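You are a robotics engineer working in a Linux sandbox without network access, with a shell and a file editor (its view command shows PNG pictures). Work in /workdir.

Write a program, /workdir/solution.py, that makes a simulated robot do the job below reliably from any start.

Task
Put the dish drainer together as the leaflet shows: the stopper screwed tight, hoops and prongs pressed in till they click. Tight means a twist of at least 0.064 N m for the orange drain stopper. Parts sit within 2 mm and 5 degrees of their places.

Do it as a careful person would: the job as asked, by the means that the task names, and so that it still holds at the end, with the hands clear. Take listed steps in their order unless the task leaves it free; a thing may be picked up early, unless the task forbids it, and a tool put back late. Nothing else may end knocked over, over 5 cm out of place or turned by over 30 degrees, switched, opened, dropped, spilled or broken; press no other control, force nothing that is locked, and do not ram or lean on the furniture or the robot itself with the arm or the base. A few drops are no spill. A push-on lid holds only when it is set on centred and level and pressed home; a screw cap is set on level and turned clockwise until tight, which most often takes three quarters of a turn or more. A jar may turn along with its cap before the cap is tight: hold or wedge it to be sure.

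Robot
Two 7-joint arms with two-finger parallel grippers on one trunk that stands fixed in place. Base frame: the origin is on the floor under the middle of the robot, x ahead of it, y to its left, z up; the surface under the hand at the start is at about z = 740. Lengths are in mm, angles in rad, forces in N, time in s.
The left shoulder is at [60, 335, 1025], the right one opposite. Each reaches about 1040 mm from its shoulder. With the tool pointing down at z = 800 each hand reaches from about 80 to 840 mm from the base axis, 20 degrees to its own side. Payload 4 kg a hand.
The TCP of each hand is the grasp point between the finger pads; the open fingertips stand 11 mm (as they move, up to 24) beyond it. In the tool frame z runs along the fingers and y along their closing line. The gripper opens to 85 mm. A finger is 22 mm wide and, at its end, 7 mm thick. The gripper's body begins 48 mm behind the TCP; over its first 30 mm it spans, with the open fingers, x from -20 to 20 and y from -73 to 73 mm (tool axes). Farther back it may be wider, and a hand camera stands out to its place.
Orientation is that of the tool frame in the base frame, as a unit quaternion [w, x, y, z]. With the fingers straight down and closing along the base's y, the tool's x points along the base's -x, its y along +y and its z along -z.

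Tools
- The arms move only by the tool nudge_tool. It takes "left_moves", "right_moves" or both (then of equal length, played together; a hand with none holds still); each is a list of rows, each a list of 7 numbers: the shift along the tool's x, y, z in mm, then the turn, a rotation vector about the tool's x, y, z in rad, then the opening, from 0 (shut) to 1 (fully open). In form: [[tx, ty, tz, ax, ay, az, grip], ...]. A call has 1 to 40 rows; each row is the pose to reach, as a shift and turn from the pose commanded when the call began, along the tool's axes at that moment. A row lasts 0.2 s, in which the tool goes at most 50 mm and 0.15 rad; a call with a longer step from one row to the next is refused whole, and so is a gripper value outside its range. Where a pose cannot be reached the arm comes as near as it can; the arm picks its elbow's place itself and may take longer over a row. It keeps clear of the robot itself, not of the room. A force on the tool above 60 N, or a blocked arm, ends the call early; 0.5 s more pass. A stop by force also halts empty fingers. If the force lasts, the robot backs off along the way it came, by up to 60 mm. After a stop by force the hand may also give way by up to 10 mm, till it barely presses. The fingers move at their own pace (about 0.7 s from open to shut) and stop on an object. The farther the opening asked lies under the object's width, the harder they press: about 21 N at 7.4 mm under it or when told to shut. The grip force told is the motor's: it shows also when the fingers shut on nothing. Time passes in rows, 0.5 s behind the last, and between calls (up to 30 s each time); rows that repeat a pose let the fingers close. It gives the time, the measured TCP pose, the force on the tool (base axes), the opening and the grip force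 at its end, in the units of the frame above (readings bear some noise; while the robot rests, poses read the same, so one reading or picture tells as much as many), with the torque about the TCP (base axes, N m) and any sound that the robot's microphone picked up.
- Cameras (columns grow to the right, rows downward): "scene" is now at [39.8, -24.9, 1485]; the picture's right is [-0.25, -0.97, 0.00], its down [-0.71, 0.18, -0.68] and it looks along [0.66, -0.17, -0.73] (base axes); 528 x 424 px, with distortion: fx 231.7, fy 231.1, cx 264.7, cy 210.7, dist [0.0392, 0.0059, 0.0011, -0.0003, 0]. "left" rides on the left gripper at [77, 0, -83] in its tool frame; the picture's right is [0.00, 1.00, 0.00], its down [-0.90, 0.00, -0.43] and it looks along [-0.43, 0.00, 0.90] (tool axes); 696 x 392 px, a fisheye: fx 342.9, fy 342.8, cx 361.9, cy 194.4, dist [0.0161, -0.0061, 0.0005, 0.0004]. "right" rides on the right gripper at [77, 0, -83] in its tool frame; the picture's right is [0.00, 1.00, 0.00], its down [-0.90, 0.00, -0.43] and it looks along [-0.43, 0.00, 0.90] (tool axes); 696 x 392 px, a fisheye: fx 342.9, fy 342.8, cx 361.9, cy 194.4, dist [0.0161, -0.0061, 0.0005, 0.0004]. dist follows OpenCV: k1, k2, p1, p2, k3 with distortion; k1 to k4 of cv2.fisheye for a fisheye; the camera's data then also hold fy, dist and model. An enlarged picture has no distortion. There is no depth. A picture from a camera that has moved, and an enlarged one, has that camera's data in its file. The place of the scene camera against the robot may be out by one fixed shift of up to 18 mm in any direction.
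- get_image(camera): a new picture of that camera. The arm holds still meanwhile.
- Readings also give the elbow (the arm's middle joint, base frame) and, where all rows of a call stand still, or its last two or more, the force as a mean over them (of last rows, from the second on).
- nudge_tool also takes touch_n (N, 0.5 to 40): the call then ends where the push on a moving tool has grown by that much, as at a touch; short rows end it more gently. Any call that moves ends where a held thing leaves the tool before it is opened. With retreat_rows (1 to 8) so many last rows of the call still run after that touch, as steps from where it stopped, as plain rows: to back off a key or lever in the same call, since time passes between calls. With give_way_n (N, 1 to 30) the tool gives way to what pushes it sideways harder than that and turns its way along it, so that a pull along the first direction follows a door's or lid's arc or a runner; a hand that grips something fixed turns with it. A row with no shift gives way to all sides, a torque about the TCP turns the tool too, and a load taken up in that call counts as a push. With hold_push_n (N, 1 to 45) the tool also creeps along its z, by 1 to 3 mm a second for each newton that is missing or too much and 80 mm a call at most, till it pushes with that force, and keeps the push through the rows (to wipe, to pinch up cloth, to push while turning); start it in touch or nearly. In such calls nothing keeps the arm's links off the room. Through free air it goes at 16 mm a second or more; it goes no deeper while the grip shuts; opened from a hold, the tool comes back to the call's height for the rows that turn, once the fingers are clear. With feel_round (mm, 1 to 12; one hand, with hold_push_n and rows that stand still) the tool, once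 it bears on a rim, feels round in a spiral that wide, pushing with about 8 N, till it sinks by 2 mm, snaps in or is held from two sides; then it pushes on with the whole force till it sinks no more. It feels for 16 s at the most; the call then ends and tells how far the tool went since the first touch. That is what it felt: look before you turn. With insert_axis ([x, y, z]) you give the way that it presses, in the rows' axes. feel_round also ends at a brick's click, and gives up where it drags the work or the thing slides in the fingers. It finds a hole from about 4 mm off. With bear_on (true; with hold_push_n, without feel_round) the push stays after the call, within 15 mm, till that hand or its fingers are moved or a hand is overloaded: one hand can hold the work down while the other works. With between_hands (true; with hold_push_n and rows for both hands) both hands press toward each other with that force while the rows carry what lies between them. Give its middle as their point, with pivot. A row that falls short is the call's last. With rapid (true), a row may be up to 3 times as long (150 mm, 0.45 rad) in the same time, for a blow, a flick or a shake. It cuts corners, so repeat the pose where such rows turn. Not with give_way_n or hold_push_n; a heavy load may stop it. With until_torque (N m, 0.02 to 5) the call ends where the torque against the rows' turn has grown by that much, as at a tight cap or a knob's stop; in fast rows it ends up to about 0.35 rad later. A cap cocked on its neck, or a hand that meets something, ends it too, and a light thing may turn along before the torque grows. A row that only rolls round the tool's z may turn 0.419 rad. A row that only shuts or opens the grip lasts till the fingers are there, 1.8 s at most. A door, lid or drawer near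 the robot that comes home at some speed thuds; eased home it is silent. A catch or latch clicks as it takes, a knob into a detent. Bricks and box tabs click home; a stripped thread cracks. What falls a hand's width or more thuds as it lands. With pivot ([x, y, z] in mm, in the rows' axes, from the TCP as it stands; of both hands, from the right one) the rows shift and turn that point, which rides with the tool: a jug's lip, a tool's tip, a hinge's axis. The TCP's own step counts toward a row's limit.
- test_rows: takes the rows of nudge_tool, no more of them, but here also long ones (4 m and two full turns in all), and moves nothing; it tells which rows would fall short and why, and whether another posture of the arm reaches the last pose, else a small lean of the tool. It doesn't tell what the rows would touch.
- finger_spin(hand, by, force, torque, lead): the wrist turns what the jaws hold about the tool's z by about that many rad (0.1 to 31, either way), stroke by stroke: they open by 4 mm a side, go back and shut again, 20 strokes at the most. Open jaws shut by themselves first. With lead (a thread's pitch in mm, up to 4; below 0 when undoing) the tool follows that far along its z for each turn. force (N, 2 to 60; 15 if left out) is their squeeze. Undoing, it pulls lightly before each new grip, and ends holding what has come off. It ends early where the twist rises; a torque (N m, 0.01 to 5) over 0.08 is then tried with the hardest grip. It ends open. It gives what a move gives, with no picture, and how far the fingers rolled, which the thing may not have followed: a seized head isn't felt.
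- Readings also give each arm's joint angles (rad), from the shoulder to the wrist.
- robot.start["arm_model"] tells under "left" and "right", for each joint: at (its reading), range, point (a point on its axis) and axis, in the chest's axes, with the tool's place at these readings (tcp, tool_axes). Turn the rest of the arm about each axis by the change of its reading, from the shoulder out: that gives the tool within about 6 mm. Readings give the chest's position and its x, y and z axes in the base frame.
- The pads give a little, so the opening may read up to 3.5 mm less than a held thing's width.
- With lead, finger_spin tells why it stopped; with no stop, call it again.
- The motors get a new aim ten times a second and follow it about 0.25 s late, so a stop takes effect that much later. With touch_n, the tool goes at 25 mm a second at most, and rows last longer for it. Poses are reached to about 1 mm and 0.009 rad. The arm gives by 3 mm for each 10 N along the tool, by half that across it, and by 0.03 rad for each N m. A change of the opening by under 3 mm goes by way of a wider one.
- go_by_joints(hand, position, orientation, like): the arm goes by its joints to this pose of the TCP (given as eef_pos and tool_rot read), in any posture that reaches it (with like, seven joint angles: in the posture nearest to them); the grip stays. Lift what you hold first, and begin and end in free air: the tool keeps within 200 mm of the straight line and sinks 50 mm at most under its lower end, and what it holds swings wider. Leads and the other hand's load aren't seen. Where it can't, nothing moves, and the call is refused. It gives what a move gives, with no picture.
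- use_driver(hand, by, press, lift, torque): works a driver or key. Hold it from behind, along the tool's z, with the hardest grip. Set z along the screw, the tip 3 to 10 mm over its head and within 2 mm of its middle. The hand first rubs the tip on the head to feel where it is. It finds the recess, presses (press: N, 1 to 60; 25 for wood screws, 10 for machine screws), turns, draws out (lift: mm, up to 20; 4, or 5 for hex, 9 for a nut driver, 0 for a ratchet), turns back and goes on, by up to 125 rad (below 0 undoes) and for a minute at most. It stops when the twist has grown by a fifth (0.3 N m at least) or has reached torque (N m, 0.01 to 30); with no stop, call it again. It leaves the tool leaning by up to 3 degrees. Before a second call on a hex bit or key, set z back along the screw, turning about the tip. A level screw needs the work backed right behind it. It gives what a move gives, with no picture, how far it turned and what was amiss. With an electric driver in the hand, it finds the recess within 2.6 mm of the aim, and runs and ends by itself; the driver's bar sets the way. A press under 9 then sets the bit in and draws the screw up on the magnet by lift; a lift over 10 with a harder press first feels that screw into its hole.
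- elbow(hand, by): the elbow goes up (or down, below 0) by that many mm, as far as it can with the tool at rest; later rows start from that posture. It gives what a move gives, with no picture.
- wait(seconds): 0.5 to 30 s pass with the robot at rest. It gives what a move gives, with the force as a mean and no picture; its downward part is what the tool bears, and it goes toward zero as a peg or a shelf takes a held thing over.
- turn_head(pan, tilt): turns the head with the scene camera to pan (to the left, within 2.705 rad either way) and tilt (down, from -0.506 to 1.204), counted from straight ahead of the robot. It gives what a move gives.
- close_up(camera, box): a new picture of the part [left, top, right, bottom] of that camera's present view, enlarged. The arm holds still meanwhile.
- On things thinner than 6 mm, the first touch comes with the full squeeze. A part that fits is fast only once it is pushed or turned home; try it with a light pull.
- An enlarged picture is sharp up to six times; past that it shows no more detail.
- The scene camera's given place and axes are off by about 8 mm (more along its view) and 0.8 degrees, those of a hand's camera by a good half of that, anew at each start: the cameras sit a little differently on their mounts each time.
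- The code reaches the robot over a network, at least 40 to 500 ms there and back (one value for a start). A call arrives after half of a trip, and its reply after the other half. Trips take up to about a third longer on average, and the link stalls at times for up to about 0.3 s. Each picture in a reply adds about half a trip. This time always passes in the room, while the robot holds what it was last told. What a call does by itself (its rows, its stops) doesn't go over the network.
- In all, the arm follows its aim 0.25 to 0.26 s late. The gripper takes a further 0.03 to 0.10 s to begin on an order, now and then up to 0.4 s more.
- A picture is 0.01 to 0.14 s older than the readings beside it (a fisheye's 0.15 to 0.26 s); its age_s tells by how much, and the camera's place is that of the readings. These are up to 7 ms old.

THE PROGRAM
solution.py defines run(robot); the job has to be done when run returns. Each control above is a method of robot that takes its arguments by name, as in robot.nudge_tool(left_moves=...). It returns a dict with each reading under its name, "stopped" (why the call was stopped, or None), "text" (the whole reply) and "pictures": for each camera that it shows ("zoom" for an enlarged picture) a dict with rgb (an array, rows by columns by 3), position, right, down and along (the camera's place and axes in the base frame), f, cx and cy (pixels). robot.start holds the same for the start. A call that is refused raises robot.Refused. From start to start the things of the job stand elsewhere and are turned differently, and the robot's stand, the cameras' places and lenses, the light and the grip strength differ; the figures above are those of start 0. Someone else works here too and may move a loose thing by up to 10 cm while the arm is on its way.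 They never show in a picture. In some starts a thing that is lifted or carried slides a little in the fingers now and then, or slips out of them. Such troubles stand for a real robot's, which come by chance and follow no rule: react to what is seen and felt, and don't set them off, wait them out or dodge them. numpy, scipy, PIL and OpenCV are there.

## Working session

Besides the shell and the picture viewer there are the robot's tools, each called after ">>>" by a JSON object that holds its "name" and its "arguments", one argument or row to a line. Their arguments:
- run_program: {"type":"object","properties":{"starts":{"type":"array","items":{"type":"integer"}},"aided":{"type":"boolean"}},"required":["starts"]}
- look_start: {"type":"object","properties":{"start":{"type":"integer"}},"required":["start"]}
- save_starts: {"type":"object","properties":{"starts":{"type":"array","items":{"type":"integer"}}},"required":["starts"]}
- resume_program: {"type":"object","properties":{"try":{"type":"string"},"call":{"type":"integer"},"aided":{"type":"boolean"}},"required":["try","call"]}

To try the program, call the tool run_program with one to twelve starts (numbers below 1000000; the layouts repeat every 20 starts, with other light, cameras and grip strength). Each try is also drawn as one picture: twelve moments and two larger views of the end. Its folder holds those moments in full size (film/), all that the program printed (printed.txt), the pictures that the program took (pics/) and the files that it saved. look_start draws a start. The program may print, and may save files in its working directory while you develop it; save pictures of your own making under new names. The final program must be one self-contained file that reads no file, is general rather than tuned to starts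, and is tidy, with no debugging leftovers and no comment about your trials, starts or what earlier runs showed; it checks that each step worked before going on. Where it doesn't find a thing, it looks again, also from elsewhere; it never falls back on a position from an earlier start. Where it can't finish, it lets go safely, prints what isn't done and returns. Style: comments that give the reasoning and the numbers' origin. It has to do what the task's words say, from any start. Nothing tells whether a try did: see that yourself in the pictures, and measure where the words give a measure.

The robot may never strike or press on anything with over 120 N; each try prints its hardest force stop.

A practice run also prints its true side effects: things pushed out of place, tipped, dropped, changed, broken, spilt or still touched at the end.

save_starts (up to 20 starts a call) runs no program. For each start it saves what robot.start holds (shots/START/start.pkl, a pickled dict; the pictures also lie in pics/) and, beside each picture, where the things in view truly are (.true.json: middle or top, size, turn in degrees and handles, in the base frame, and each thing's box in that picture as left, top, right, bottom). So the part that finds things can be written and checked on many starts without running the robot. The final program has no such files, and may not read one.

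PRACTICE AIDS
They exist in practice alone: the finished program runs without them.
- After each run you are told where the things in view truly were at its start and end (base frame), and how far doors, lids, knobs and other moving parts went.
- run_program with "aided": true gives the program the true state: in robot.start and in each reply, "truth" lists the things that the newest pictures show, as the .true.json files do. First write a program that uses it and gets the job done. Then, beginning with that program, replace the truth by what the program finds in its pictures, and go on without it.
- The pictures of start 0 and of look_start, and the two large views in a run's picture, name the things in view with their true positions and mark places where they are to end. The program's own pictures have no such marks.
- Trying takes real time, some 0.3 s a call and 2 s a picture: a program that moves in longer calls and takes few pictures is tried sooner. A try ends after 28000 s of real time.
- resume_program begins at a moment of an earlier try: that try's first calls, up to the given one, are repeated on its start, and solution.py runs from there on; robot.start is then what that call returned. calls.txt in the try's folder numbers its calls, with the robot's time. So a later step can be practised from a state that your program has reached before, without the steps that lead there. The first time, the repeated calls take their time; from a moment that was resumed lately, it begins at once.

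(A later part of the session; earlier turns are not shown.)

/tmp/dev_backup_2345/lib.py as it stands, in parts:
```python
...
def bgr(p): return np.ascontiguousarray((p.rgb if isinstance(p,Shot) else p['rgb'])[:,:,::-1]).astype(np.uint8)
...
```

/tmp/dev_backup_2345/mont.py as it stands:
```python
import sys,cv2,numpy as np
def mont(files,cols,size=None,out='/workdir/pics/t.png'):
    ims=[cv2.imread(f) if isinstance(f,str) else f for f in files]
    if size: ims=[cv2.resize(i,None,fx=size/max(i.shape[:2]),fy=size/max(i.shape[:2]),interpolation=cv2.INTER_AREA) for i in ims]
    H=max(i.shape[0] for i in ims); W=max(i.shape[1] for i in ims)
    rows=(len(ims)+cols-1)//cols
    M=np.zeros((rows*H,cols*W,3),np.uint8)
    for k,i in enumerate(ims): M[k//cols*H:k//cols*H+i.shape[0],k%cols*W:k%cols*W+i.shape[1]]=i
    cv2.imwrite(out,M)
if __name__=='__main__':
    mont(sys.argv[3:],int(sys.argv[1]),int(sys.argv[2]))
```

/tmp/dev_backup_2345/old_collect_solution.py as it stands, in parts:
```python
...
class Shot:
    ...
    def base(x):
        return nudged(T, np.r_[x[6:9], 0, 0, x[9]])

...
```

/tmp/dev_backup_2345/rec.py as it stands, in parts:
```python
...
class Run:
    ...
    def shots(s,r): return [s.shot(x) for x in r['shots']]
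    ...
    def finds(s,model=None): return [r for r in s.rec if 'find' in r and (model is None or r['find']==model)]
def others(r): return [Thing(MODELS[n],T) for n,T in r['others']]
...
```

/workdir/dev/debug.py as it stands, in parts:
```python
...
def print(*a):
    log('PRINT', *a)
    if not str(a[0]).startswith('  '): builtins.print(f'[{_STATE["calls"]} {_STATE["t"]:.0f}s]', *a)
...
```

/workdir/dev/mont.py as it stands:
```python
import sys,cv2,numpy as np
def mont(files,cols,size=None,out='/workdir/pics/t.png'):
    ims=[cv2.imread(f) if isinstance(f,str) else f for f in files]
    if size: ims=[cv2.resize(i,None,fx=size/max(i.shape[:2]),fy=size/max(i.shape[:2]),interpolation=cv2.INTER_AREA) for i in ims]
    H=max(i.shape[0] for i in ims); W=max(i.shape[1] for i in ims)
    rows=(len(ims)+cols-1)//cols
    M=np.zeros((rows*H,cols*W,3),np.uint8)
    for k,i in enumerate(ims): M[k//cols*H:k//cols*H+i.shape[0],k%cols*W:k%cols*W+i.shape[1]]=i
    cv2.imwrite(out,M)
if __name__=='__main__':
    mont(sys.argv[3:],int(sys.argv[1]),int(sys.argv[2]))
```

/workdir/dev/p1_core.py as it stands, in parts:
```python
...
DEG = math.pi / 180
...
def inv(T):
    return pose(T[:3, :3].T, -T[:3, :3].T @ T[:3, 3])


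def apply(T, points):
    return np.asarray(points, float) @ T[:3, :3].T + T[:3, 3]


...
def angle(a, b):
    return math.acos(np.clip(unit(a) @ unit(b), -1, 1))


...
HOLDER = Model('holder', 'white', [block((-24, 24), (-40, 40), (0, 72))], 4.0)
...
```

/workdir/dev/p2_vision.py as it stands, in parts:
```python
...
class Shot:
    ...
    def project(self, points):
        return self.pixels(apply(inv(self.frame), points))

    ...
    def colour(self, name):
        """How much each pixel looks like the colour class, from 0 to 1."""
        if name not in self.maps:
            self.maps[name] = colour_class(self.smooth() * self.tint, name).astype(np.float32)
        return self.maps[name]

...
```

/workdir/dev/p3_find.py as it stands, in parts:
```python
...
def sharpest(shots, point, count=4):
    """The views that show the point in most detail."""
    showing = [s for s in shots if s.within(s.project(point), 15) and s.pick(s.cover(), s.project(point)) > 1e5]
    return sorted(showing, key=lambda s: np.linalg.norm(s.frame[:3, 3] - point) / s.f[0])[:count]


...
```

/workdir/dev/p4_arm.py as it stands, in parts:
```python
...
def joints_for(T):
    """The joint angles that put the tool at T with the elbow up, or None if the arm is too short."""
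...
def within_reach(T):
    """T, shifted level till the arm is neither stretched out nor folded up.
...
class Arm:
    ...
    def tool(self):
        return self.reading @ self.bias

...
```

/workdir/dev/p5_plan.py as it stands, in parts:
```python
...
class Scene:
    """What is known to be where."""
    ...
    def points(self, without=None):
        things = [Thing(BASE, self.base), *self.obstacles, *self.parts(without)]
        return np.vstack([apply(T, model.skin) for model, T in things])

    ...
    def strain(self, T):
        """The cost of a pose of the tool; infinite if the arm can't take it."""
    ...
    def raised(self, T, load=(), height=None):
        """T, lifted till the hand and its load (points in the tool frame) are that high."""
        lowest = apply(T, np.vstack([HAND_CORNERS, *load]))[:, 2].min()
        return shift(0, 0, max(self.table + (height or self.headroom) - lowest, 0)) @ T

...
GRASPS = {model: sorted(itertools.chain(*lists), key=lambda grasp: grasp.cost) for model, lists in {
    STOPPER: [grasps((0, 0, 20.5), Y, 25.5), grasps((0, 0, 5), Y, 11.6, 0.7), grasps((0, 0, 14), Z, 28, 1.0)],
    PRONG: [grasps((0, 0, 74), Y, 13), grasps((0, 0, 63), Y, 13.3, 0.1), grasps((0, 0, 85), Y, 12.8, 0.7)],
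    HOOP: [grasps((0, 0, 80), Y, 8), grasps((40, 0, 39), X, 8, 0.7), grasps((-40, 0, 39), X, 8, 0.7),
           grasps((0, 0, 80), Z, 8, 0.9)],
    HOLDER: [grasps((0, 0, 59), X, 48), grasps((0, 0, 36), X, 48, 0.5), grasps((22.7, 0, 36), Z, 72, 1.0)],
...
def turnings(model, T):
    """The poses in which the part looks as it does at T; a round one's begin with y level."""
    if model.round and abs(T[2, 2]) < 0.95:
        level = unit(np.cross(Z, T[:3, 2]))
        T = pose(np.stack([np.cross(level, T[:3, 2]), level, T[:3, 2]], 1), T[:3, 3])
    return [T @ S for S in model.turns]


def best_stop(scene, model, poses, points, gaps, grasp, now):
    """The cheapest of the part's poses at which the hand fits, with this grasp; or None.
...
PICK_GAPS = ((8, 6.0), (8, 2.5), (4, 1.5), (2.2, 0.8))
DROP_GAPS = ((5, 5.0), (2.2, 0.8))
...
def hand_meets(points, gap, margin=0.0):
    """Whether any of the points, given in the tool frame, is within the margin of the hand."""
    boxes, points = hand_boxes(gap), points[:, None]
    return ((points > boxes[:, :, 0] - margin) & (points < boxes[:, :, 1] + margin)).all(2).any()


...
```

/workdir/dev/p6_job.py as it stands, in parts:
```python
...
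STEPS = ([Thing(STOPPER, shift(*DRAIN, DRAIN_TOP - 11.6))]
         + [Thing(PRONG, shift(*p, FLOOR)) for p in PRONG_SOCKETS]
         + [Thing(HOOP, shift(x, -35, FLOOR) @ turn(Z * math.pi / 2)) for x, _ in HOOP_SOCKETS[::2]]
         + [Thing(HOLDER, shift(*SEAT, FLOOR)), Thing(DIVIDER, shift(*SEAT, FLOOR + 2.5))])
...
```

```bash
cd /workdir; cat dev/p2_vision.py; cut -c1-230 runs/016_start60/log.txt | awk -F'[][ ]+' '$2>=1088' | head -40
```

```text
# ---------------------------------------------------------------------------- pictures

# The hand camera in the tool frame, from the task's data: 25.5 degrees toward the fingers.
MOUNT = shift(77, 0, -83) @ turn(-Y * math.atan2(0.43, 0.90)) @ turn(Z * math.pi / 2)
WOOD = np.array([1.0, 0.76, 0.53])      # the table's colour, to which each picture is balanced


class Shot:
    """One picture of the hand camera, with the camera's data and the fingers' gap."""

    def __init__(self, picture, gap, lens=np.eye(4), tint=1.0):
        self.rgb = np.asarray(picture['rgb'])
        self.height, self.width = self.rgb.shape[:2]
        axes = np.stack([picture['right'], picture['down'], picture['along']], 1)
        self.given = pose(Rotation.from_matrix(axes).as_matrix(), picture['position'])
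        self.tool, self.gap = self.given @ inv(MOUNT), gap
        self.f = np.array([picture['f'], picture.get('fy', picture['f'])], float)
        self.fisheye = picture['dist'] if picture.get('model') == 'fisheye' else None
        # A fisheye picture's centre is counted from the first pixel's corner, not its middle.
        self.middle = np.array([picture['cx'], picture['cy']]) - 0.5 * (self.fisheye is not None)
        self.corrected(lens, tint)

    def corrected(self, lens, tint):
        """lens: the camera's true pose in its given frame.  tint: gains for red, green and blue."""
        self.frame, self.tint, self.maps = self.given @ lens, tint, {}
        return self

    def pixels(self, c):
        """Pixels of points given in the camera's frame."""
        q = c[..., :2] / np.maximum(c[..., 2:], 1e-3)
        if self.fisheye is not None:
            r = np.linalg.norm(q, axis=-1, keepdims=True) + 1e-9
            t = np.arctan(r)
            q = q / r * t * np.polyval([*self.fisheye[::-1], 1], t * t)
        return q * self.f + self.middle

    def project(self, points):
        return self.pixels(apply(inv(self.frame), points))

    def within(self, uv, margin=0.0):
        lit = np.linalg.norm(uv - self.middle, axis=-1) < 1.12 * self.f[0] - margin    # the lens shows 65 degrees
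        return lit & ((uv >= margin) & (uv <= np.array([self.width, self.height]) - 1 - margin)).all(-1)

    def pick(self, image, uv):
        """The nearest pixels of an image that has this picture's size."""
        u = np.clip(uv[..., 0] + 0.5, 0, self.width - 1).astype(int)
        v = np.clip(uv[..., 1] + 0.5, 0, self.height - 1).astype(int)
        return image[v, u]

    def paint(self, depth, pieces):
        """Draw convex pieces (base frame) into a depth picture."""
        to_camera = inv(self.frame)
        for c in sorted((apply(to_camera, p) for p in pieces), key=lambda c: -c[:, 2].mean()):
            if c[:, 2].min() > 10:
                outline = cv2.convexHull(np.clip(self.pixels(c), -9999, 9999).round().astype(np.int32))
                cv2.fillConvexPoly(depth, outline, float(c[:, 2].mean()))
        return depth

    def cover(self, things=()):
        """Depth picture of what may hide other things: the fingers and the given (model, pose)s."""
        if 'fingers' not in self.maps:
            depth = np.full((self.height, self.width), 1e6, np.float32)
            self.paint(depth, [apply(self.tool, block(*box)) for box in hand_boxes(self.gap)[:7]])
            self.maps['fingers'] = cv2.erode(depth, np.ones((9, 9), np.uint8))
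        pieces = [apply(T, p) for model, T in things for p in model.pieces]
        if not pieces:
            return self.maps['fingers']
        others = self.paint(np.full_like(self.maps['fingers'], 1e6), pieces)
        return np.minimum(self.maps['fingers'], cv2.erode(others, np.ones((5, 5), np.uint8)))

    def smooth(self):
        if 'smooth' not in self.maps:
            self.maps['smooth'] = cv2.GaussianBlur(self.rgb.astype(np.float32), (0, 0), 0.8)
        return self.maps['smooth']

    def colour(self, name):
        """How much each pixel looks like the colour class, from 0 to 1."""
        if name not in self.maps:
            self.maps[name] = colour_class(self.smooth() * self.tint, name).astype(np.float32)
        return self.maps[name]

    def plan_view(self, image, corner, size, z, step, things=()):
        """An image of this picture's size seen from above on the level z; also where it is valid."""
        xs, ys = (corner[k] + step * np.arange(int(size[k] / step)) for k in (0, 1))
        c = apply(inv(self.frame), np.stack(np.broadcast_arrays(xs[:, None], ys[None], z), -1))
        uv = self.pixels(c)
        valid = (c[..., 2] > 30) & self.within(uv) & (self.pick(self.cover(things), uv) > 1e5)
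        return self.pick(image, uv), valid


def ramp(x, low, high):
    return np.clip((x - low) / (high - low), 0, 1)


def colour_class(rgb, name):
    """Green and blue over red tell the things apart at any brightness.  They are about 0.5 and
    0.2 on the orange parts, 0.94 and 0.87 on the white ones, and both over 1.1 on the base."""
    r, g, b = np.moveaxis(rgb + 4.0, -1, 0)
    if name == 'teal':      # blue over green: the cloth has less, the tub more
        return ramp(g / r, 1.05, 1.2) * ramp(b / g, 0.68, 0.78) * ramp(b / g, 1.25, 1.15)
    if name == 'orange':
        return ramp(g / r, 0.69, 0.61) * ramp(r - b, 12, 28)
    if name == 'wood':
        return ramp(g / r, 0.6, 0.66) * ramp(b / r, 0.78, 0.7) * ramp(g, 40, 60)
    if name == 'black':
        return ramp(np.maximum(r, g), 100, 70) * ramp(g / r, 1.25, 1.1)
    return ramp(b / r, 0.62, 0.74) * ramp(g / r, 1.12, 1.05) * ramp(g, 40, 70)


def tint_of(shots, table):
    """The gains that give the middle of the table its usual colour in this light."""
    views = [s.plan_view(s.smooth(), (300, -600), (400, 800), table, 5.0) for s in shots]
    rgb = np.vstack([image[valid] for image, valid in views])
    rgb = rgb[colour_class(rgb, 'wood') > 0.1] + 4.0
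    return WOOD / np.median(rgb / rgb[:, :1], 0) if len(rgb) > 100 else 1.0


# ---------------------------------------------------------------------------- edge fitting
# An edge list holds points in the model's frame, the edge's normal in the picture, and a cue:
# OUTLINE (the model's colour ends along the normal) or RISE (it gets brighter along the normal).

OUTLINE, RISE = 0, 1


def outline_edges(model, shot, M):
    """Points on the model's silhouette; M is its pose in the camera's frame."""
    hulls, found = [], []
    for piece in model.pieces:
        c = apply(M, piece)
        if c[:, 2].min() < 10:
            continue
        q = c[:, :2] / c[:, 2:]
        order = cv2.convexHull(q.astype(np.float32), returnPoints=False)[:, 0]
        a, b = q[order], q[np.roll(order, -1)]
        normal = unit((b - a) @ [[0, -1], [1, 0]])
        normal *= np.sign(((a - a.mean(0)) * normal).sum())
        hulls.append((normal, (normal * a).sum(1)))
        # Spread the points evenly round the outline, about 7 pixels apart.
        ends = np.r_[0, np.cumsum(np.linalg.norm(b - a, axis=1))]
        s = np.linspace(0, ends[-1], int(np.clip(ends[-1] * shot.f[0] / 7, 6, 240)), endpoint=False)
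        s += ends[-1] / len(s) / 2
        k = np.clip(np.searchsorted(ends, s) - 1, 0, len(a) - 1)
        t = ((s - ends[k]) / np.maximum(np.diff(ends)[k], 1e-12))[:, None]
        p0, p1 = piece[order][k], piece[np.roll(order, -1)][k]
        found.append((p0 + t * (p1 - p0), p1 - p0, normal[k]))
    if not found:
        return np.zeros((0, 3)), np.zeros((0, 2)), np.zeros(0, int)
    points, tangents, outward = (np.vstack(part) for part in zip(*found))
    c = apply(M, points)
    beyond = c[:, :2] / c[:, 2:] + outward * 1.5 / shot.f[0]
    free = np.all([(beyond @ n.T - d).max(1) > 0 for n, d in hulls], 0)
    normals = picture_normals(shot, M, points, tangents)
    normals *= np.sign((normals * outward).sum(1))[:, None]
    return points[free], normals[free], np.full(free.sum(), OUTLINE)


def picture_normals(shot, M, points, tangents):
    along = shot.pixels(apply(M, points + 0.1 * unit(tangents))) - shot.pixels(apply(M, points))
    return unit(along @ [[0, -1], [1, 0]])


def rising_edges(shot, M, points, tangents, brighter):
    """Edges across which the picture gets brighter in the given direction of the model."""
    normals = picture_normals(shot, M, points, tangents)
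    away = shot.pixels(apply(M, points + 0.1 * brighter)) - shot.pixels(apply(M, points))
    return points, normals * np.sign((normals * away).sum(1))[:, None], np.full(len(points), RISE)


def rectangle(centre, half, z, spacing):
    """Points along a level rectangle, with the outward direction at each."""
    rows = []
    for k, side in itertools.product((0, 1), (-1, 1)):
        for t in np.arange(-half[1 - k] + 3, half[1 - k] - 2.9, spacing):
            p, n = np.zeros(3), np.zeros(3)
            p[k], p[1 - k], n[k] = side * half[k], t, side
            rows.append(np.r_[p + (*centre, z), n])
    return np.array(rows)


def base_walls():
    """Rows of (point, the way its wall faces, upper or lower) for the base's sharp edges.

    Bores and the seat have a lead-in of 1.5 to 2 mm; the outer edges are rounded by 1 mm."""
    rows = []
    for place, top, outer, bore in SOCKETS:
        out = circle(1.0, n=28)
        rows += [np.c_[out * bore + (*place, top - 1.5), -out, np.ones(28)],
                 np.c_[out * (outer - 0.3) + (*place, top - 1), out, np.ones(28)],
                 np.c_[out * outer + (*place, FLOOR), out, -np.ones(28)]]
    for half, facing, z, up in ((SEAT_INNER, -1, SEAT_TOP - 1.9, 1), (SEAT_INNER, -1, FLOOR, -1),
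                                (SEAT_OUTER, 1, SEAT_TOP - 0.8, 1), (SEAT_OUTER, 1, FLOOR, -1)):
        r = rectangle(SEAT, half, z, 3.0)
        rows.append(np.c_[r[:, :3], facing * r[:, 3:], np.full(len(r), up)])
    return np.vstack(rows)


BASE_WALLS = base_walls()
# Rows of (point, the way to the middle of the rim) for both edges of the holder's rim.
HOLDER_RIM = np.vstack([rectangle((0, 0), (21.5, 37.5), 71.8, 4.0),
                        rectangle((0, 0), (24.0, 40.0), 71.8, 4.0) * (1, 1, 1, -1, -1, -1)])
BASE_OUTLINE = Model('base', 'teal', [np.vstack([
    lathe((1, 11), (9, 16), (21.7, 17.7), at=(x, y, 0)) for x in (-132, 132) for y in (-82, 82)])], 30.0)


def edges_of(model, shot, M):
    """Lit from above, walls are darker than the level surfaces that they meet."""
    eye = inv(M)[:3, 3]
    if model is BASE:
        sight = unit(eye - BASE_WALLS[:, :3])       # from low down, the rim hides the sockets
        rows = BASE_WALLS[((sight * BASE_WALLS[:, 3:6]).sum(1) > 0.1) & (sight[:, 2] > 0.3)]
        return rising_edges(shot, M, rows[:, :3], np.cross(Z, rows[:, 3:6]), rows[:, 6:] * Z)
    edges = outline_edges(model, shot, M)
    if model is HOLDER and unit(eye - 72 * Z)[2] > 0.3:     # its walls take on the table's colour
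        rim = rising_edges(shot, M, HOLDER_RIM[:, :3], np.cross(Z, HOLDER_RIM[:, 3:]), HOLDER_RIM[:, 3:])
        edges = tuple(np.concatenate(pair) for pair in zip(edges, rim))
    return edges


def seek_edges(model, shot, M, reach, cover):
    """Search up to `reach` mm across each of the model's edges for that edge in the picture.

    Returns the points, their normals and cues, the pixels found, mm per pixel, and which were found."""
    points, normals, cue = edges_of(model, shot, M)
    c = apply(M, points)
    uv = shot.pixels(c)
    keep = (c[:, 2] > 20) & shot.within(uv, 4) & (shot.pick(cover, uv) > c[:, 2] + 3)
    if model.colour != 'teal':      # a foot in a black stand shows no edge
        keep &= shot.pick(shot.colour('black'), uv - 2 * normals) < 0.5
    points, normals, cue, uv = points[keep], normals[keep], cue[keep], uv[keep]
    scale = c[keep, 2] / shot.f[0]
    if not len(points):
        return points, normals, cue, uv, scale, np.zeros(0, bool)
    half = int(np.clip(reach / np.median(scale), 2, 60))
    steps = np.arange(-half - 4, half + 5)
    line = uv[:, None] + steps[None, :, None] * normals[:, None]
    along = (normals @ [[0, -1], [1, 0]])[:, None]

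    def sample(image):
        return sum(cv2.remap(image, (line + k * along).astype(np.float32), None, cv2.INTER_LINEAR,
                             borderMode=cv2.BORDER_REPLICATE) for k in (-1.5, 0, 1.5)) / 3

    rgb = sample(shot.smooth())
    change = (rgb[:, 2:] - rgb[:, :-2])[:, 2:-2]
    level = rgb.mean(2)[:, 3:-3] + 40
    strength = np.where((cue == RISE)[:, None], change.sum(2) / math.sqrt(3),
                        np.linalg.norm(change, axis=2)) / level
    mine = sample(shot.colour(model.colour))
    least = 0.25 if model.colour == 'white' else 0.03      # white in the shade looks like wood
    trust = np.where((cue == RISE)[:, None], 1.0, np.clip(mine[:, :-6] - 0.8 * mine[:, 6:], least, 1))
    inner = strength[:, 1:-1]
    peak = (inner >= strength[:, :-2]) & (inner >= strength[:, 2:])
    nearness = np.exp(-0.7 * (steps[4:-4] / half) ** 2)
    score = np.sqrt(np.maximum(inner, 0)) * peak * trust[:, 1:-1] * nearness
    best, rows = score.argmax(1), np.arange(len(points))
    left, mid, right = (strength[rows, best + k] for k in range(3))
    offset = best - half + np.clip(0.5 * (left - right) / np.minimum(left - 2 * mid + right, -1e-6), -1, 1)
    found = (mid > 0.04) & (score[rows, best] > 0.03)
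    return points, normals, cue, uv + offset[:, None] * normals, scale, found


def fit_edges(model, shots, places, sigma, reaches, covers):
    """Least squares on the edges, searching ever closer.

    places(x) gives the model's pose in each camera for the parameters x, which start at 0 and
    are expected within sigma.  Returns x, and for each edge point in view: whether it agrees,
    its normal in the picture and its shot's number."""
    # One more parameter lets the outline grow by 0.3 mm or so; else blur would pass for nearness.
    sigma = np.r_[sigma, 0.3]
    x = np.zeros(len(sigma))
    for reach in reaches:
        seen = [seek_edges(model, shot, M, reach, cover) for shot, M, cover in zip(shots, places(x), covers)]
        _, normals, cue, target, scale, found = (np.concatenate(column) for column in zip(*seen))

        def misses(x):
            uv = np.vstack([shot.pixels(apply(M, s[0])) for shot, M, s in zip(shots, places(x), seen)])
            return ((uv - target) * normals).sum(1) * scale + x[-1] * (cue == OUTLINE)

        r = misses(x)
        slope = np.stack([(misses(x + d) - r) / 1e-3 for d in np.diag(sigma * 1e-3)], 1)
        step = np.zeros(len(x))
        for width in (0.6, 0.4, 0.25, 0.2, 0.2):
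            spread = np.maximum(width * reach, 0.6 * scale)
            # Neighbouring points share their errors: eight of them count as one measurement.
            w = found / (1 + ((r + slope @ step) / spread) ** 2) ** 2 / spread ** 2 / 8
            step = -np.linalg.solve((slope.T * w) @ slope + np.eye(len(x)), (slope.T * w) @ r + x / sigma)
        x = x + step * sigma
        x[-1] = np.clip(x[-1], -0.5, 0.5)
    allowed = 0.9 if model is STOPPER else 0.45     # its knurl has grooves 1.2 deep
    agree = found & (np.abs(misses(x)) < np.maximum(allowed, 1.1 * scale))
    return x, agree, normals, np.repeat(np.arange(len(shots)), [len(s[0]) for s in seen])


def share_of(agree):
    """The share of the edge points that agree; a handful of them proves nothing."""
    return agree.sum() / max(len(agree), 25)


def refine(model, T, shots, sigma, reaches, others=(), axes=np.eye(4), centre=None):
    """Fit a pose near T.  sigma: three shifts and three turns, along the axes of `axes`.

    Returns the pose and the share of the edges in view that agree with it."""
    centre = model.centre if centre is None else centre

    def placed(x):
        return axes @ nudged(inv(axes) @ T, x, centre)

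    views = [inv(s.frame) for s in shots]

    def places(x):
        P = placed(x)
        return [V @ P for V in views]

    x, agree, _, _ = fit_edges(model, shots, places, sigma, reaches, [s.cover(others) for s in shots])
    return placed(x), share_of(agree)


# ---------------------------------------------------------------------------- finding the base

def base_candidates(shots, table):
    """Places of teal patches that could be the base, the likeliest first."""
    corner, step = np.array([100.0, -900.0]), 4.0
    views = [s.plan_view(s.colour('teal'), corner, (900, 1500), table + 15, step) for s in shots]
    teal = sum(v * valid for v, valid in views) / np.maximum(sum(valid for _, valid in views), 1)
    mask = cv2.morphologyEx((teal > 0.55).astype(np.uint8), cv2.MORPH_CLOSE, np.ones((3, 3)))
    ranked = []
    for patch in cv2.findContours(mask, cv2.RETR_EXTERNAL, cv2.CHAIN_APPROX_SIMPLE)[0]:
        box = corner + step * cv2.boxPoints(cv2.minAreaRect(patch))[:, ::-1]
        short, long = sorted((box[1] - box[0], box[2] - box[1]), key=np.linalg.norm)
        miss = abs(np.linalg.norm(long) - 305) + abs(np.linalg.norm(short) - 205)
        if miss < 260:
            ranked.append((miss, shift(*box.mean(0), table) @ turn(Z * math.atan2(long[1], long[0]))))
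    return [T for _, T in sorted(ranked, key=lambda c: c[0])]


FLAT = 1e-4         # the sigma of a turn or shift that is ruled out
BASE_SEEN = 0.45    # a share of agreeing edges; the base turned end for end gets up to 0.3


def fit_base(T, shots, carried, fitted):
    """From a rough pose: the outline first, then the sockets, which tell its two ends apart."""
    T, _ = refine(BASE_OUTLINE, T, shots, (20, 20, 1, FLAT, FLAT, 0.2), (20, 10, 5, 3), carried)
    return max((refine(BASE, B, shots, (5, 5, 2, FLAT, FLAT, 0.03), (5, 3, 2, 1, 1),
                       carried + [Thing(model, B @ place) for model, place in fitted])
                for B in (T, T @ turn(Z * math.pi))), key=lambda fit: fit[1])


def calibrate(T, shots):
    """The camera's true place on its mount, and the base's pose, from views all round it.

    The task gives the mount's error as some 5 mm and half a degree.  Also returns, for each
    view, the share of the base's edges that agree."""
    covers = [s.cover() for s in shots]

    def fit(model, lens, T, spread, reaches):
        def both(x):
            return nudged(lens, x), nudged(T, np.r_[x[6:9], 0, 0, x[9]])

        def places(x):
            L, B = both(x)
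            return [inv(s.given @ L) @ B for s in shots]

        sigma = (4, 4, 6, 0.01, 0.01, 0.01, spread, spread, 2, spread / 150)
        x, agree, _, view = fit_edges(model, shots, places, sigma, reaches, covers)
        return (*both(x), np.array([share_of(agree[view == k]) for k in range(len(shots))]))

    lens, T, _ = fit(BASE_OUTLINE, np.eye(4), T, 20, (25, 15, 8, 4, 2))
    return max((fit(BASE, lens, T @ turn(Z * a), 4, (3, 2, 1.2, 0.8, 0.8)) for a in (0, math.pi)),
               key=lambda result: result[2].mean())
[1088 1750.1]      nudge 2  R [526.8, -186.6, 786.3] tilt 30.0 yaw 179.8 F [0.3, -0.5, 0.7] gap 52.4 q [0.2, 1.1, -0.1, 1.0, -0.1, 1.5, -0.2]  
[1088 1750.1] == deliver holder
[1089 1752.7]      nudge 10  R [527.5, -186.8, 915.2] tilt 30.1 yaw 179.8 F [0.6, 0.0, -0.5] gap 52.4 q [0.2, 0.9, -0.1, 0.9, -0.1, 1.8, -0.3]  
[1089 1752.7] == insert holder
[1090 1759.1]      nudge 29  R [767.3, -141.3, 929.7] tilt 59.7 yaw 157.5 F [0.4, 0.3, -0.8] gap 52.4 q [1.0, 1.0, 0.9, 1.5, 0.6, 0.3, -1.6]  
[1091 1761.5]      elbow 0 {'hand': 'right', 'by': 200} R [767.8, -141.2, 929.9] tilt 59.7 yaw 157.4 F [0.1, 0.3, -0.7] gap 52.4 q [0.8, 0.9, 0.4, 1.5, 1.3, 0.6, -2.1]  
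[1092 1762.4]      nudge 2  R [765.3, -140.8, 931.4] tilt 60.1 yaw 157.4 F [0.1, 0.3, -0.3] gap 52.4 q [0.8, 0.9, 0.4, 1.5, 1.3, 0.6, -2.1]  
[1095 1763.5]   fit holder pics [1094, 1095] q 0.95 moved 1.4 [771.4, -143.0, 904.0] tilt 0.5 yaw -112.2  | err [0.4, 0.0, -0.0] true tilt 0 yaw 68.0
[1095 1763.5]   fit holder pics [1094, 1095] q 0.92 moved 1.6 [771.4, -142.9, 903.7] tilt 0.4 yaw -112.3  | err [0.4, 0.1, -0.3] true tilt 0 yaw 68.0
[1095 1763.5]   HELD holder true-gripped [-1.0, -0.1, 0.2] true-est [-0.2, 0.2, -0.3] tilt true 0 gripped 0.2 est 0.5
[1095 1763.5]   fit base pics [1094, 1095] q 0.00 moved 0.0 [698.3, -229.4, 751.0] tilt 0.0 yaw 67.2  | err [-0.7, 0.6, -0.0] true tilt 0 yaw 67.0
[1095 1763.5]   fit base pics [1094, 1095] q 0.84 moved 2.4 [699.3, -229.2, 751.3] tilt 0.0 yaw 66.7  | err [0.3, 0.8, 0.3] true tilt 0 yaw 67.0
[1095 1763.5]   fit base pics [1094, 1095] q 0.00 moved 0.0 [699.3, -229.2, 750.9] tilt 0.0 yaw 66.7  | err [0.3, 0.8, -0.1] true tilt 0 yaw 67.0
[1095 1763.5]   fit base pics [1094, 1095] q 0.04 moved 1.0 [698.9, -230.1, 751.1] tilt 0.0 yaw -113.2  | err [-0.1, -0.1, 0.1] true tilt 0 yaw 67.0
[1095 1763.5] PRINT Looking again: the base is not where it was.
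[1095 1763.5] == look_again holder
[1095 1763.5] == find_base holder
[1096 1768.7]      nudge 20  R [684.7, -265.2, 945.1] tilt 11.5 yaw 68.8 F [-0.1, -0.5, 0.0] gap 52.0 q [-0.1, 0.8, -0.2, 1.0, -0.0, 1.3, -2.0]  
[1099 1769.7]   fit base pics [1098, 1099] q 0.83 moved 0.6 [698.7, -229.5, 751.2] tilt 0.0 yaw 67.2  | err [-0.3, 0.5, 0.2] true tilt 0 yaw 67.0
[1099 1769.7]   fit base pics [1098, 1099] q 0.98 moved 0.3 [698.7, -229.6, 751.0] tilt 0.0 yaw 67.2  | err [-0.3, 0.4, 0.0] true tilt 0 yaw 67.0
[1099 1769.7]   fit base pics [1098, 1099] q 0.08 moved 3.0 [701.0, -230.0, 750.5] tilt 0.0 yaw -113.0  | err [2.0, 0.0, -0.5] true tilt 0 yaw 67.0
[1099 1769.7] == deliver holder
[1099 1769.7] == insert holder
[1100 1774.6]      nudge 20  R [766.4, -141.1, 930.2] tilt 59.9 yaw 156.5 F [1.1, 0.0, -0.8] gap 52.0 q [0.8, 0.9, 0.4, 1.5, 1.3, 0.6, -2.1]  
[1103 1775.6]   fit holder pics [1102, 1103] q 0.97 moved 1.6 [772.8, -142.9, 903.1] tilt 0.2 yaw -112.8  | err [-0.2, 1.1, 0.1] true tilt 0 yaw 67.0
[1103 1775.6]   fit holder pics [1102, 1103] q 0.93 moved 1.7 [772.5, -142.6, 903.2] tilt 0.6 yaw -112.8  | err [-0.5, 1.4, 0.2] true tilt 0 yaw 67.0
[1103 1775.6]   HELD holder true-gripped [-0.7, 0.8, 1.5] true-est [0.2, 0.9, 0.6] tilt true 0 gripped 0.7 est 0.2
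[1103 1775.6]   fit base pics [1102, 1103] q 0.00 moved 0.0 [698.7, -229.6, 751.0] tilt 0.0 yaw 67.2  | err [-0.3, 0.4, 0.0] true tilt 0 yaw 67.0
[1103 1775.6]   fit base pics [1102, 1103] q 0.89 moved 4.5 [699.5, -228.7, 751.4] tilt 0.0 yaw 66.0  | err [0.5, 1.3, 0.4] true tilt 0 yaw 67.0
[1103 1775.6]   fit base pics [1102, 1103] q 0.00 moved 0.0 [699.5, -228.7, 751.0] tilt 0.0 yaw 66.0  | err [0.5, 1.3, 0.0] true tilt 0 yaw 67.0
[1103 1775.6]   fit base pics [1102, 1103] q 0.12 moved 0.1 [699.5, -228.8, 751.1] tilt 0.0 yaw -114.0  | err [0.5, 1.2, 0.1] true tilt 0 yaw 67.0
[1103 1775.6] PRINT Looking again: the base is not where it was.
[1103 1775.6] == look_again holder
[1103 1775.6] == find_base holder
[1104 1780.5]      nudge 20  R [686.5, -266.3, 945.2] tilt 11.0 yaw 69.6 F [0.4, -0.1, -0.7] gap 52.0 q [-0.1, 0.8, -0.2, 1.0, -0.0, 1.3, -2.0]  
[1107 1781.6]   fit base pics [1106, 1107] q 0.78 moved 0.4 [698.5, -229.5, 751.2] tilt 0.0 yaw 67.2  | err [-0.5, 0.5, 0.2] true tilt 0 yaw 67.0
[1107 1781.6]   fit base pics [1106, 1107] q 0.98 moved 0.3 [698.5, -229.6, 751.1] tilt 0.0 yaw 67.2  | err [-0.5, 0.4, 0.1] true tilt 0 yaw 67.0
[1107 1781.6]   fit base pics [1106, 1107] q 0.08 moved 3.2 [700.8, -229.8, 750.8] tilt 0.0 yaw -113.1  | err [1.8, 0.2, -0.2] true tilt 0 yaw 67.0
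[1107 1781.6] == deliver holder
[1107 1781.6] == insert holder
```

```bash
cd /workdir/dev; export OMP_NUM_THREADS=1 OPENBLAS_NUM_THREADS=1; grep "board" ../runs/016_start60/log.txt | head -12; cat > t40.py <<'E'
from rec import *
R=Run('016_start60')
f=[r for r in R.finds('holder') if len(r['shots'])==3][0]
T=f['found'][0]
sc=Scene(); sc.base=[r['base'] for r in R.rec if 'base' in r][0]
print(np.round(T,2))
pts=sc.points()
for g in GRASPS[HOLDER][:400]:
    if g.cost>0.7: break
    for P in turnings(HOLDER,T):
        U=P@g.tool
        if U[2,2]<-0.45 and abs(U[2,1])<0.5:
            top=sc.raised(U,[apply(inv(g.tool),HOLDER.corners)])
            q=joints_for(U)
            print('%.2f'%g.cost,np.round(g.tool[:3,3]),'%.0f'%(angle(U[:3,2],-Z)/DEG),hand_meets(apply(inv(g.tool),HOLDER.skin),g.width+4),'%.2f'%sc.strain(U),'%.0f'%np.linalg.norm(within_reach(top)-top),None if q is None else np.round(q,2))
E
python3 t40.py | head -50
```

```text
[  60   84.0] board hoop board [584.8, 102.4, 750.2] tilt 0.0 yaw -85.5
[  60   84.0] board fittings board [624.1, -526.9, 754.2] tilt 0.0 yaw -82.5
[ 132  193.5] board hoop board [584.8, 102.4, 750.5] tilt 0.0 yaw -85.5
[ 132  193.5] board fittings board [626.1, -526.9, 754.5] tilt 0.0 yaw -82.5
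[ 205  320.7] board hoop board [584.8, 102.4, 750.7] tilt 0.0 yaw -85.5
[ 205  320.7] board fittings board [626.7, -523.2, 754.7] tilt 0.0 yaw -81.0
[ 298  471.9] board hoop board [582.8, 104.4, 750.7] tilt 0.0 yaw -85.5
[ 298  471.9] board fittings board [626.1, -524.9, 754.7] tilt 0.0 yaw -82.5
[ 381  619.9] board hoop board [584.8, 104.4, 750.6] tilt 0.0 yaw -85.5
[ 381  619.9] board fittings board [626.1, -524.9, 754.6] tilt 0.0 yaw -82.5
[ 439  729.7] board hoop board [582.8, 104.4, 750.3] tilt 0.0 yaw -85.5
[ 439  729.7] board fittings board [626.1, -524.9, 754.3] tilt 0.0 yaw -82.5
[[-6.5000e-01 -7.5000e-01  1.1000e-01  7.4830e+02]
 [ 7.5000e-01 -6.6000e-01  1.0000e-02 -5.1307e+02]
 [ 6.0000e-02  9.0000e-02  9.9000e-01  7.4446e+02]
 [ 0.0000e+00  0.0000e+00  0.0000e+00  1.0000e+00]]
0.00 [ 0.  0. 66.] 6 False inf 61 None
0.00 [ 0.  0. 66.] 6 False inf 61 None
0.13 [ 0.  2. 66.] 11 False 0.15 15 [-0.33  1.22  0.    0.53 -0.18  1.36 -2.07]
0.13 [ 0.  2. 66.] 20 False inf 104 None
0.13 [ 0. -2. 66.] 20 False inf 104 None
0.13 [ 0. -2. 66.] 11 False 0.15 15 [-0.33  1.22  0.    0.53 -0.18  1.36  1.08]
0.20 [ 0.  0. 73.] 6 False inf 64 None
0.20 [ 0.  0. 73.] 6 False inf 64 None
0.26 [ 0.  3. 65.] 25 False 0.66 0 [-0.43  1.11  0.    0.86 -0.48  1.09 -1.8 ]
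0.26 [ 0.  3. 65.] 35 False inf 142 None
0.26 [ 0. -3. 65.] 35 False inf 142 None
0.26 [ 0. -3. 65.] 25 False 0.66 0 [-0.43  1.11  0.    0.86 -0.48  1.09  1.34]
0.33 [ 0.  4. 72.] 11 False 0.16 17 [-0.33  1.21 -0.    0.52 -0.18  1.38 -2.07]
0.33 [ 0.  4. 72.] 20 False inf 108 None
0.33 [ 0. -4. 72.] 20 False inf 108 None
0.33 [ 0. -4. 72.] 11 False 0.16 17 [-0.33  1.21 -0.    0.52 -0.18  1.38  1.07]
0.39 [ 0.  5. 64.] 40 False 2.10 0 [-0.53  1.1  -0.    1.05 -0.84  0.99 -1.44]
0.39 [ 0.  5. 64.] 50 False inf 172 None
0.39 [ 0. -5. 64.] 50 False inf 172 None
0.39 [ 0. -5. 64.] 40 False 2.10 0 [-0.53  1.1  -0.    1.05 -0.84  0.99  1.7 ]
0.40 [ 0. -4. 74.] 6 False inf 67 None
0.40 [ 0. -4. 74.] 6 False inf 62 None
0.40 [ 0.  4. 74.] 6 False inf 62 None
0.40 [ 0.  4. 74.] 6 False inf 67 None
0.46 [ 0.  7. 71.] 25 False 0.71 0 [-0.43  1.1  -0.    0.86 -0.48  1.1  -1.8 ]
0.46 [ 0.  7. 71.] 35 False inf 146 None
0.46 [ 0. -7. 71.] 35 False inf 146 None
0.46 [ 0. -7. 71.] 25 False 0.71 0 [-0.43  1.1  -0.    0.86 -0.48  1.1   1.34]
0.50 [ 0.  6. 62.] 55 False 3.35 0 [-0.61  1.16 -0.    1.15 -1.19  1.04 -1.08]
0.50 [ 0.  0. 76.] 6 False inf 65 None
0.50 [ 0.  0. 76.] 6 False inf 65 None
0.50 [ 0. -6. 62.] 55 False 3.35 0 [-0.61  1.16  0.    1.15 -1.19  1.04  2.06]
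0.50 [ 0.  0. 43.] 6 False inf 52 None
0.50 [ 0.  0. 43.] 6 False inf 52 None
0.53 [ 0.  0. 75.] 11 False 0.18 20 [-0.33  1.22 -0.    0.5  -0.18  1.39 -2.07]
0.53 [ 0.  0. 75.] 20 False inf 107 None
0.53 [ 0.  8. 73.] 11 False 0.14 15 [-0.34  1.2   0.    0.54 -0.18  1.37 -2.06]
0.53 [ 0.  8. 73.] 20 False inf 111 None
0.53 [ 0. -8. 73.] 20 False inf 111 None
0.53 [ 0. -8. 73.] 11 False 0.14 15 [-0.34  1.2   0.    0.54 -0.18  1.37  1.08]
0.53 [ 0. -0. 75.] 20 False inf 107 None
0.53 [ 0. -0. 75.] 11 False 0.18 20 [-0.33  1.22 -0.    0.5  -0.18  1.39  1.07]
0.59 [ 0. 10. 69.] 40 False 2.18 0 [-0.54  1.09  0.    1.05 -0.84  1.   -1.44]
0.59 [ 0. 10. 69.] 50 False inf 177 None
0.59 [  0. -10.  69.] 50 False inf 177 None
0.59 [  0. -10.  69.] 40 False 2.18 0 [-0.54  1.09  0.    1.05 -0.84  1.    1.7 ]
```

```bash
cd /workdir/dev; export OMP_NUM_THREADS=1 OPENBLAS_NUM_THREADS=1; cut -c1-150 ../runs/016_start60/log.txt | awk -F'[][ ]+' '$2==298' | head -30; cat > t40.py <<'E'
from rec import *
R=Run('016_start60')
f=[r for r in R.finds('holder') if len(r['shots'])==3][0]
T=f['found'][0]
sc=Scene(); sc.base=[r['base'] for r in R.rec if 'base' in r][0]
sc.loose=others(f)
pts=sc.points()
places=turnings(HOLDER,sc.base@STEPS[11].pose)
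for g in GRASPS[HOLDER][:400]:
    if g.cost>0.7: break
    p=best_stop(sc,HOLDER,turnings(HOLDER,T),pts,PICK_GAPS,g,np.eye(4))
    d=best_stop(sc,HOLDER,places,pts,DROP_GAPS,g,np.eye(4))
    print('%.2f'%g.cost,np.round(g.tool[:3,3]),p and round(p.cost,2),d and round(d.cost,2))
E
python3 t40.py | head -50
```

```text
[ 298  471.9] find prong 4 of 4 pics [292, 295, 298] 6.5s rss 632
[ 298  471.9]       [527.5, 71.5, 797.2] tilt 0.0 yaw -85.6 
[ 298  471.9]       [521.6, 131.8, 797.1] tilt 0.0 yaw -85.4 
[ 298  471.9]       [516.4, 191.7, 797.1] tilt 0.0 yaw -85.4 
[ 298  471.9]       [554.2, -97.7, 788.7] tilt 0.0 yaw 42.2 
[ 298  471.9] find hoop 5 of 5 pics [292, 295, 298] 11.6s rss 632
[ 298  471.9]       [610.8, 213.7, 791.0] tilt 0.0 yaw 4.6 
[ 298  471.9]       [613.7, 172.2, 791.0] tilt 0.0 yaw 4.6 
[ 298  471.9]       [617.0, 130.6, 790.9] tilt 0.0 yaw 4.5 
[ 298  471.9]       [620.9, 88.9, 790.8] tilt 0.0 yaw 4.4 
[ 298  471.9]       [741.8, -494.9, 787.8] tilt 96.3 yaw -177.1 
[ 298  471.9] find divider 1 of 1 pics [292, 295, 298] 1.3s rss 632
[ 298  471.9]       [561.1, -495.2, 793.1] tilt 0.0 yaw -86.0 
[ 298  471.9] find stopper 1 of 1 pics [292, 295, 298] 4.1s rss 632
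[ 298  471.9]       [488.6, -400.9, 754.0] tilt 0.0 yaw -141.7 
[ 298  471.9] find holder 1 of 1 pics [292, 295, 298] 7.5s rss 632
[ 298  471.9]       [751.4, -512.0, 781.4] tilt 6.5 yaw 131.0 
[ 298  471.9] board hoop board [582.8, 104.4, 750.7] tilt 0.0 yaw -85.5
[ 298  471.9] board fittings board [626.1, -524.9, 754.7] tilt 0.0 yaw -82.5
[ 298  471.9] == take prong
[ 298  471.9] plan prong [554.2, -97.7, 788.7] tilt 0.0 yaw 42.2 to_place 0.1s grasp [0.0, 0.0, 83.9] tilt 0 cost 0.00 pick 0.00 gap 29
0.00 [ 0.  0. 66.] None None
0.13 [ 0.  2. 66.] None 0.11
0.13 [ 0. -2. 66.] None 0.07
0.20 [ 0.  0. 73.] None None
0.26 [ 0.  3. 65.] None 0.31
0.26 [ 0. -3. 65.] None 0.28
0.33 [ 0.  4. 72.] None 0.11
0.33 [ 0. -4. 72.] None 0.07
0.39 [ 0.  5. 64.] None 0.65
0.39 [ 0. -5. 64.] None 0.62
0.40 [ 0. -4. 74.] None None
0.40 [ 0.  4. 74.] None None
0.46 [ 0.  7. 71.] None 0.31
0.46 [ 0. -7. 71.] None 0.28
0.50 [ 0.  2. 52.] None None
0.50 [ 0.  3. 53.] None None
0.50 [ 0.  5. 54.] None None
0.50 [ 0.  6. 56.] None None
0.50 [ 0.  7. 57.] None None
0.50 [ 0.  7. 59.] None None
0.50 [ 0.  7. 61.] None None
0.50 [ 0.  6. 62.] None None
0.50 [ 0.  0. 76.] None None
0.50 [ 0. -6. 62.] None 1.11
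0.50 [ 0. -7. 61.] None None
0.50 [ 0. -7. 59.] None None
0.50 [ 0. -7. 57.] None None
0.50 [ 0. -6. 56.] None None
0.50 [ 0. -5. 54.] None None
0.50 [ 0. -3. 53.] None None
0.50 [ 0. -2. 52.] None None
0.50 [ 0. -0. 52.] None None
0.50 [ 0.  0. 43.] None None
0.53 [ 0.  0. 75.] None 0.11
0.53 [ 0.  8. 73.] None 0.11
0.53 [ 0. -8. 73.] None 0.07
0.53 [ 0. -0. 75.] None 0.07
0.59 [ 0. 10. 69.] None 0.65
0.59 [  0. -10.  69.] None 0.62
0.63 [ 0.  4. 75.] None 0.11
0.63 [ 0. -4. 75.] None 0.07
0.63 [ 0.  2. 43.] None 0.11
0.63 [ 0. -2. 43.] None 0.07
0.66 [ 0.  4. 74.] None 0.31
0.66 [ 0. 11. 70.] None 0.31
0.66 [  0. -11.  70.] None 0.28
0.66 [ 0. -4. 74.] None 0.28
0.70 [ 0.  4. 46.] None None
0.70 [ 0.  7. 47.] None None
0.70 [ 0. 10. 49.] None None
```

```bash
cd /workdir/dev; export OMP_NUM_THREADS=1 OPENBLAS_NUM_THREADS=1; cut -c1-170 ../runs/016_start60/log.txt | grep -A5 "find hoop" | grep -v "tilt 0.0" | grep -v "nudge\|find div\|find stop" | head -30; cat > t41.py <<'E'
from rec import *
R=Run('016_start60')
f=[r for r in R.finds('hoop') if r['shots'][-1][0]==298][0]
S=R.shots(f)
c=np.array([639,-67,759.])
V=sharpest(S,c,6)
ims=[]
def crop(s,c,h=70):
    u,v=s.project(c).round().astype(int)
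    a=cv2.copyMakeBorder(bgr(s),h,h,h,h,0)[v:v+2*h,u:u+2*h]
    m=cv2.copyMakeBorder((s.colour('white')*255).astype(np.uint8),h,h,h,h,0)[v:v+2*h,u:u+2*h]
    return [cv2.resize(x,(300,300),interpolation=cv2.INTER_CUBIC) for x in (a,cv2.cvtColor(m,cv2.COLOR_GRAY2BGR))]
A=[crop(s,c) for s in V[:4]]
f=[r for r in R.finds('holder') if r['shots'][-1][0]==556][0]
S=R.shots(f); c=np.array([736.5,-307.4,780.7])
V=sharpest(S,c,6)
B=[crop(s,c,90) for s in V[:4]]
im=np.vstack([np.hstack([a[k] for a in Q]) for Q in (A,B) for k in (0,1)])
cv2.imwrite('/workdir/pics/t.png',im)
E
python3 t41.py
```

```text
[  60   84.0] find hoop 6 of 6 pics [54, 57, 60] 1.5s rss 431
--
[ 132  193.5] find hoop 6 of 6 pics [126, 129, 132] 12.3s rss 590
--
[ 205  320.7] find hoop 6 of 6 pics [199, 202, 205] 10.7s rss 632
--
[ 214  363.4] find hoop 1 of 1 pics [208, 211, 214] 1.0s rss 632
--
[ 298  471.9] find hoop 5 of 5 pics [292, 295, 298] 11.6s rss 632
[ 298  471.9]       [741.8, -494.9, 787.8] tilt 96.3 yaw -177.1 
--
[ 381  619.9] find hoop 5 of 5 pics [375, 378, 381] 10.5s rss 632
[ 381  619.9]       [742.9, -494.1, 784.5] tilt 94.9 yaw -170.8 
--
[ 439  729.7] find hoop 5 of 5 pics [433, 436, 439] 10.3s rss 632
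[ 439  729.7]       [928.2, -14.5, 781.5] tilt 4.3 yaw 159.0 
--
[ 556  905.1] find hoop 4 of 5 pics [550, 553, 556] 16.1s rss 868
--
[ 652 1048.3] find hoop 4 of 5 pics [646, 649, 652] 17.2s rss 877
--
[ 748 1188.9] find hoop 5 of 5 pics [742, 745, 748] 16.3s rss 877
--
[ 850 1333.6] find hoop 5 of 5 pics [844, 847, 850] 16.5s rss 877
--
[ 944 1472.8] find hoop 4 of 5 pics [938, 941, 944] 16.6s rss 877
--
[1040 1611.0] find hoop 5 of 5 pics [1034, 1037, 1040] 16.1s rss 878
```

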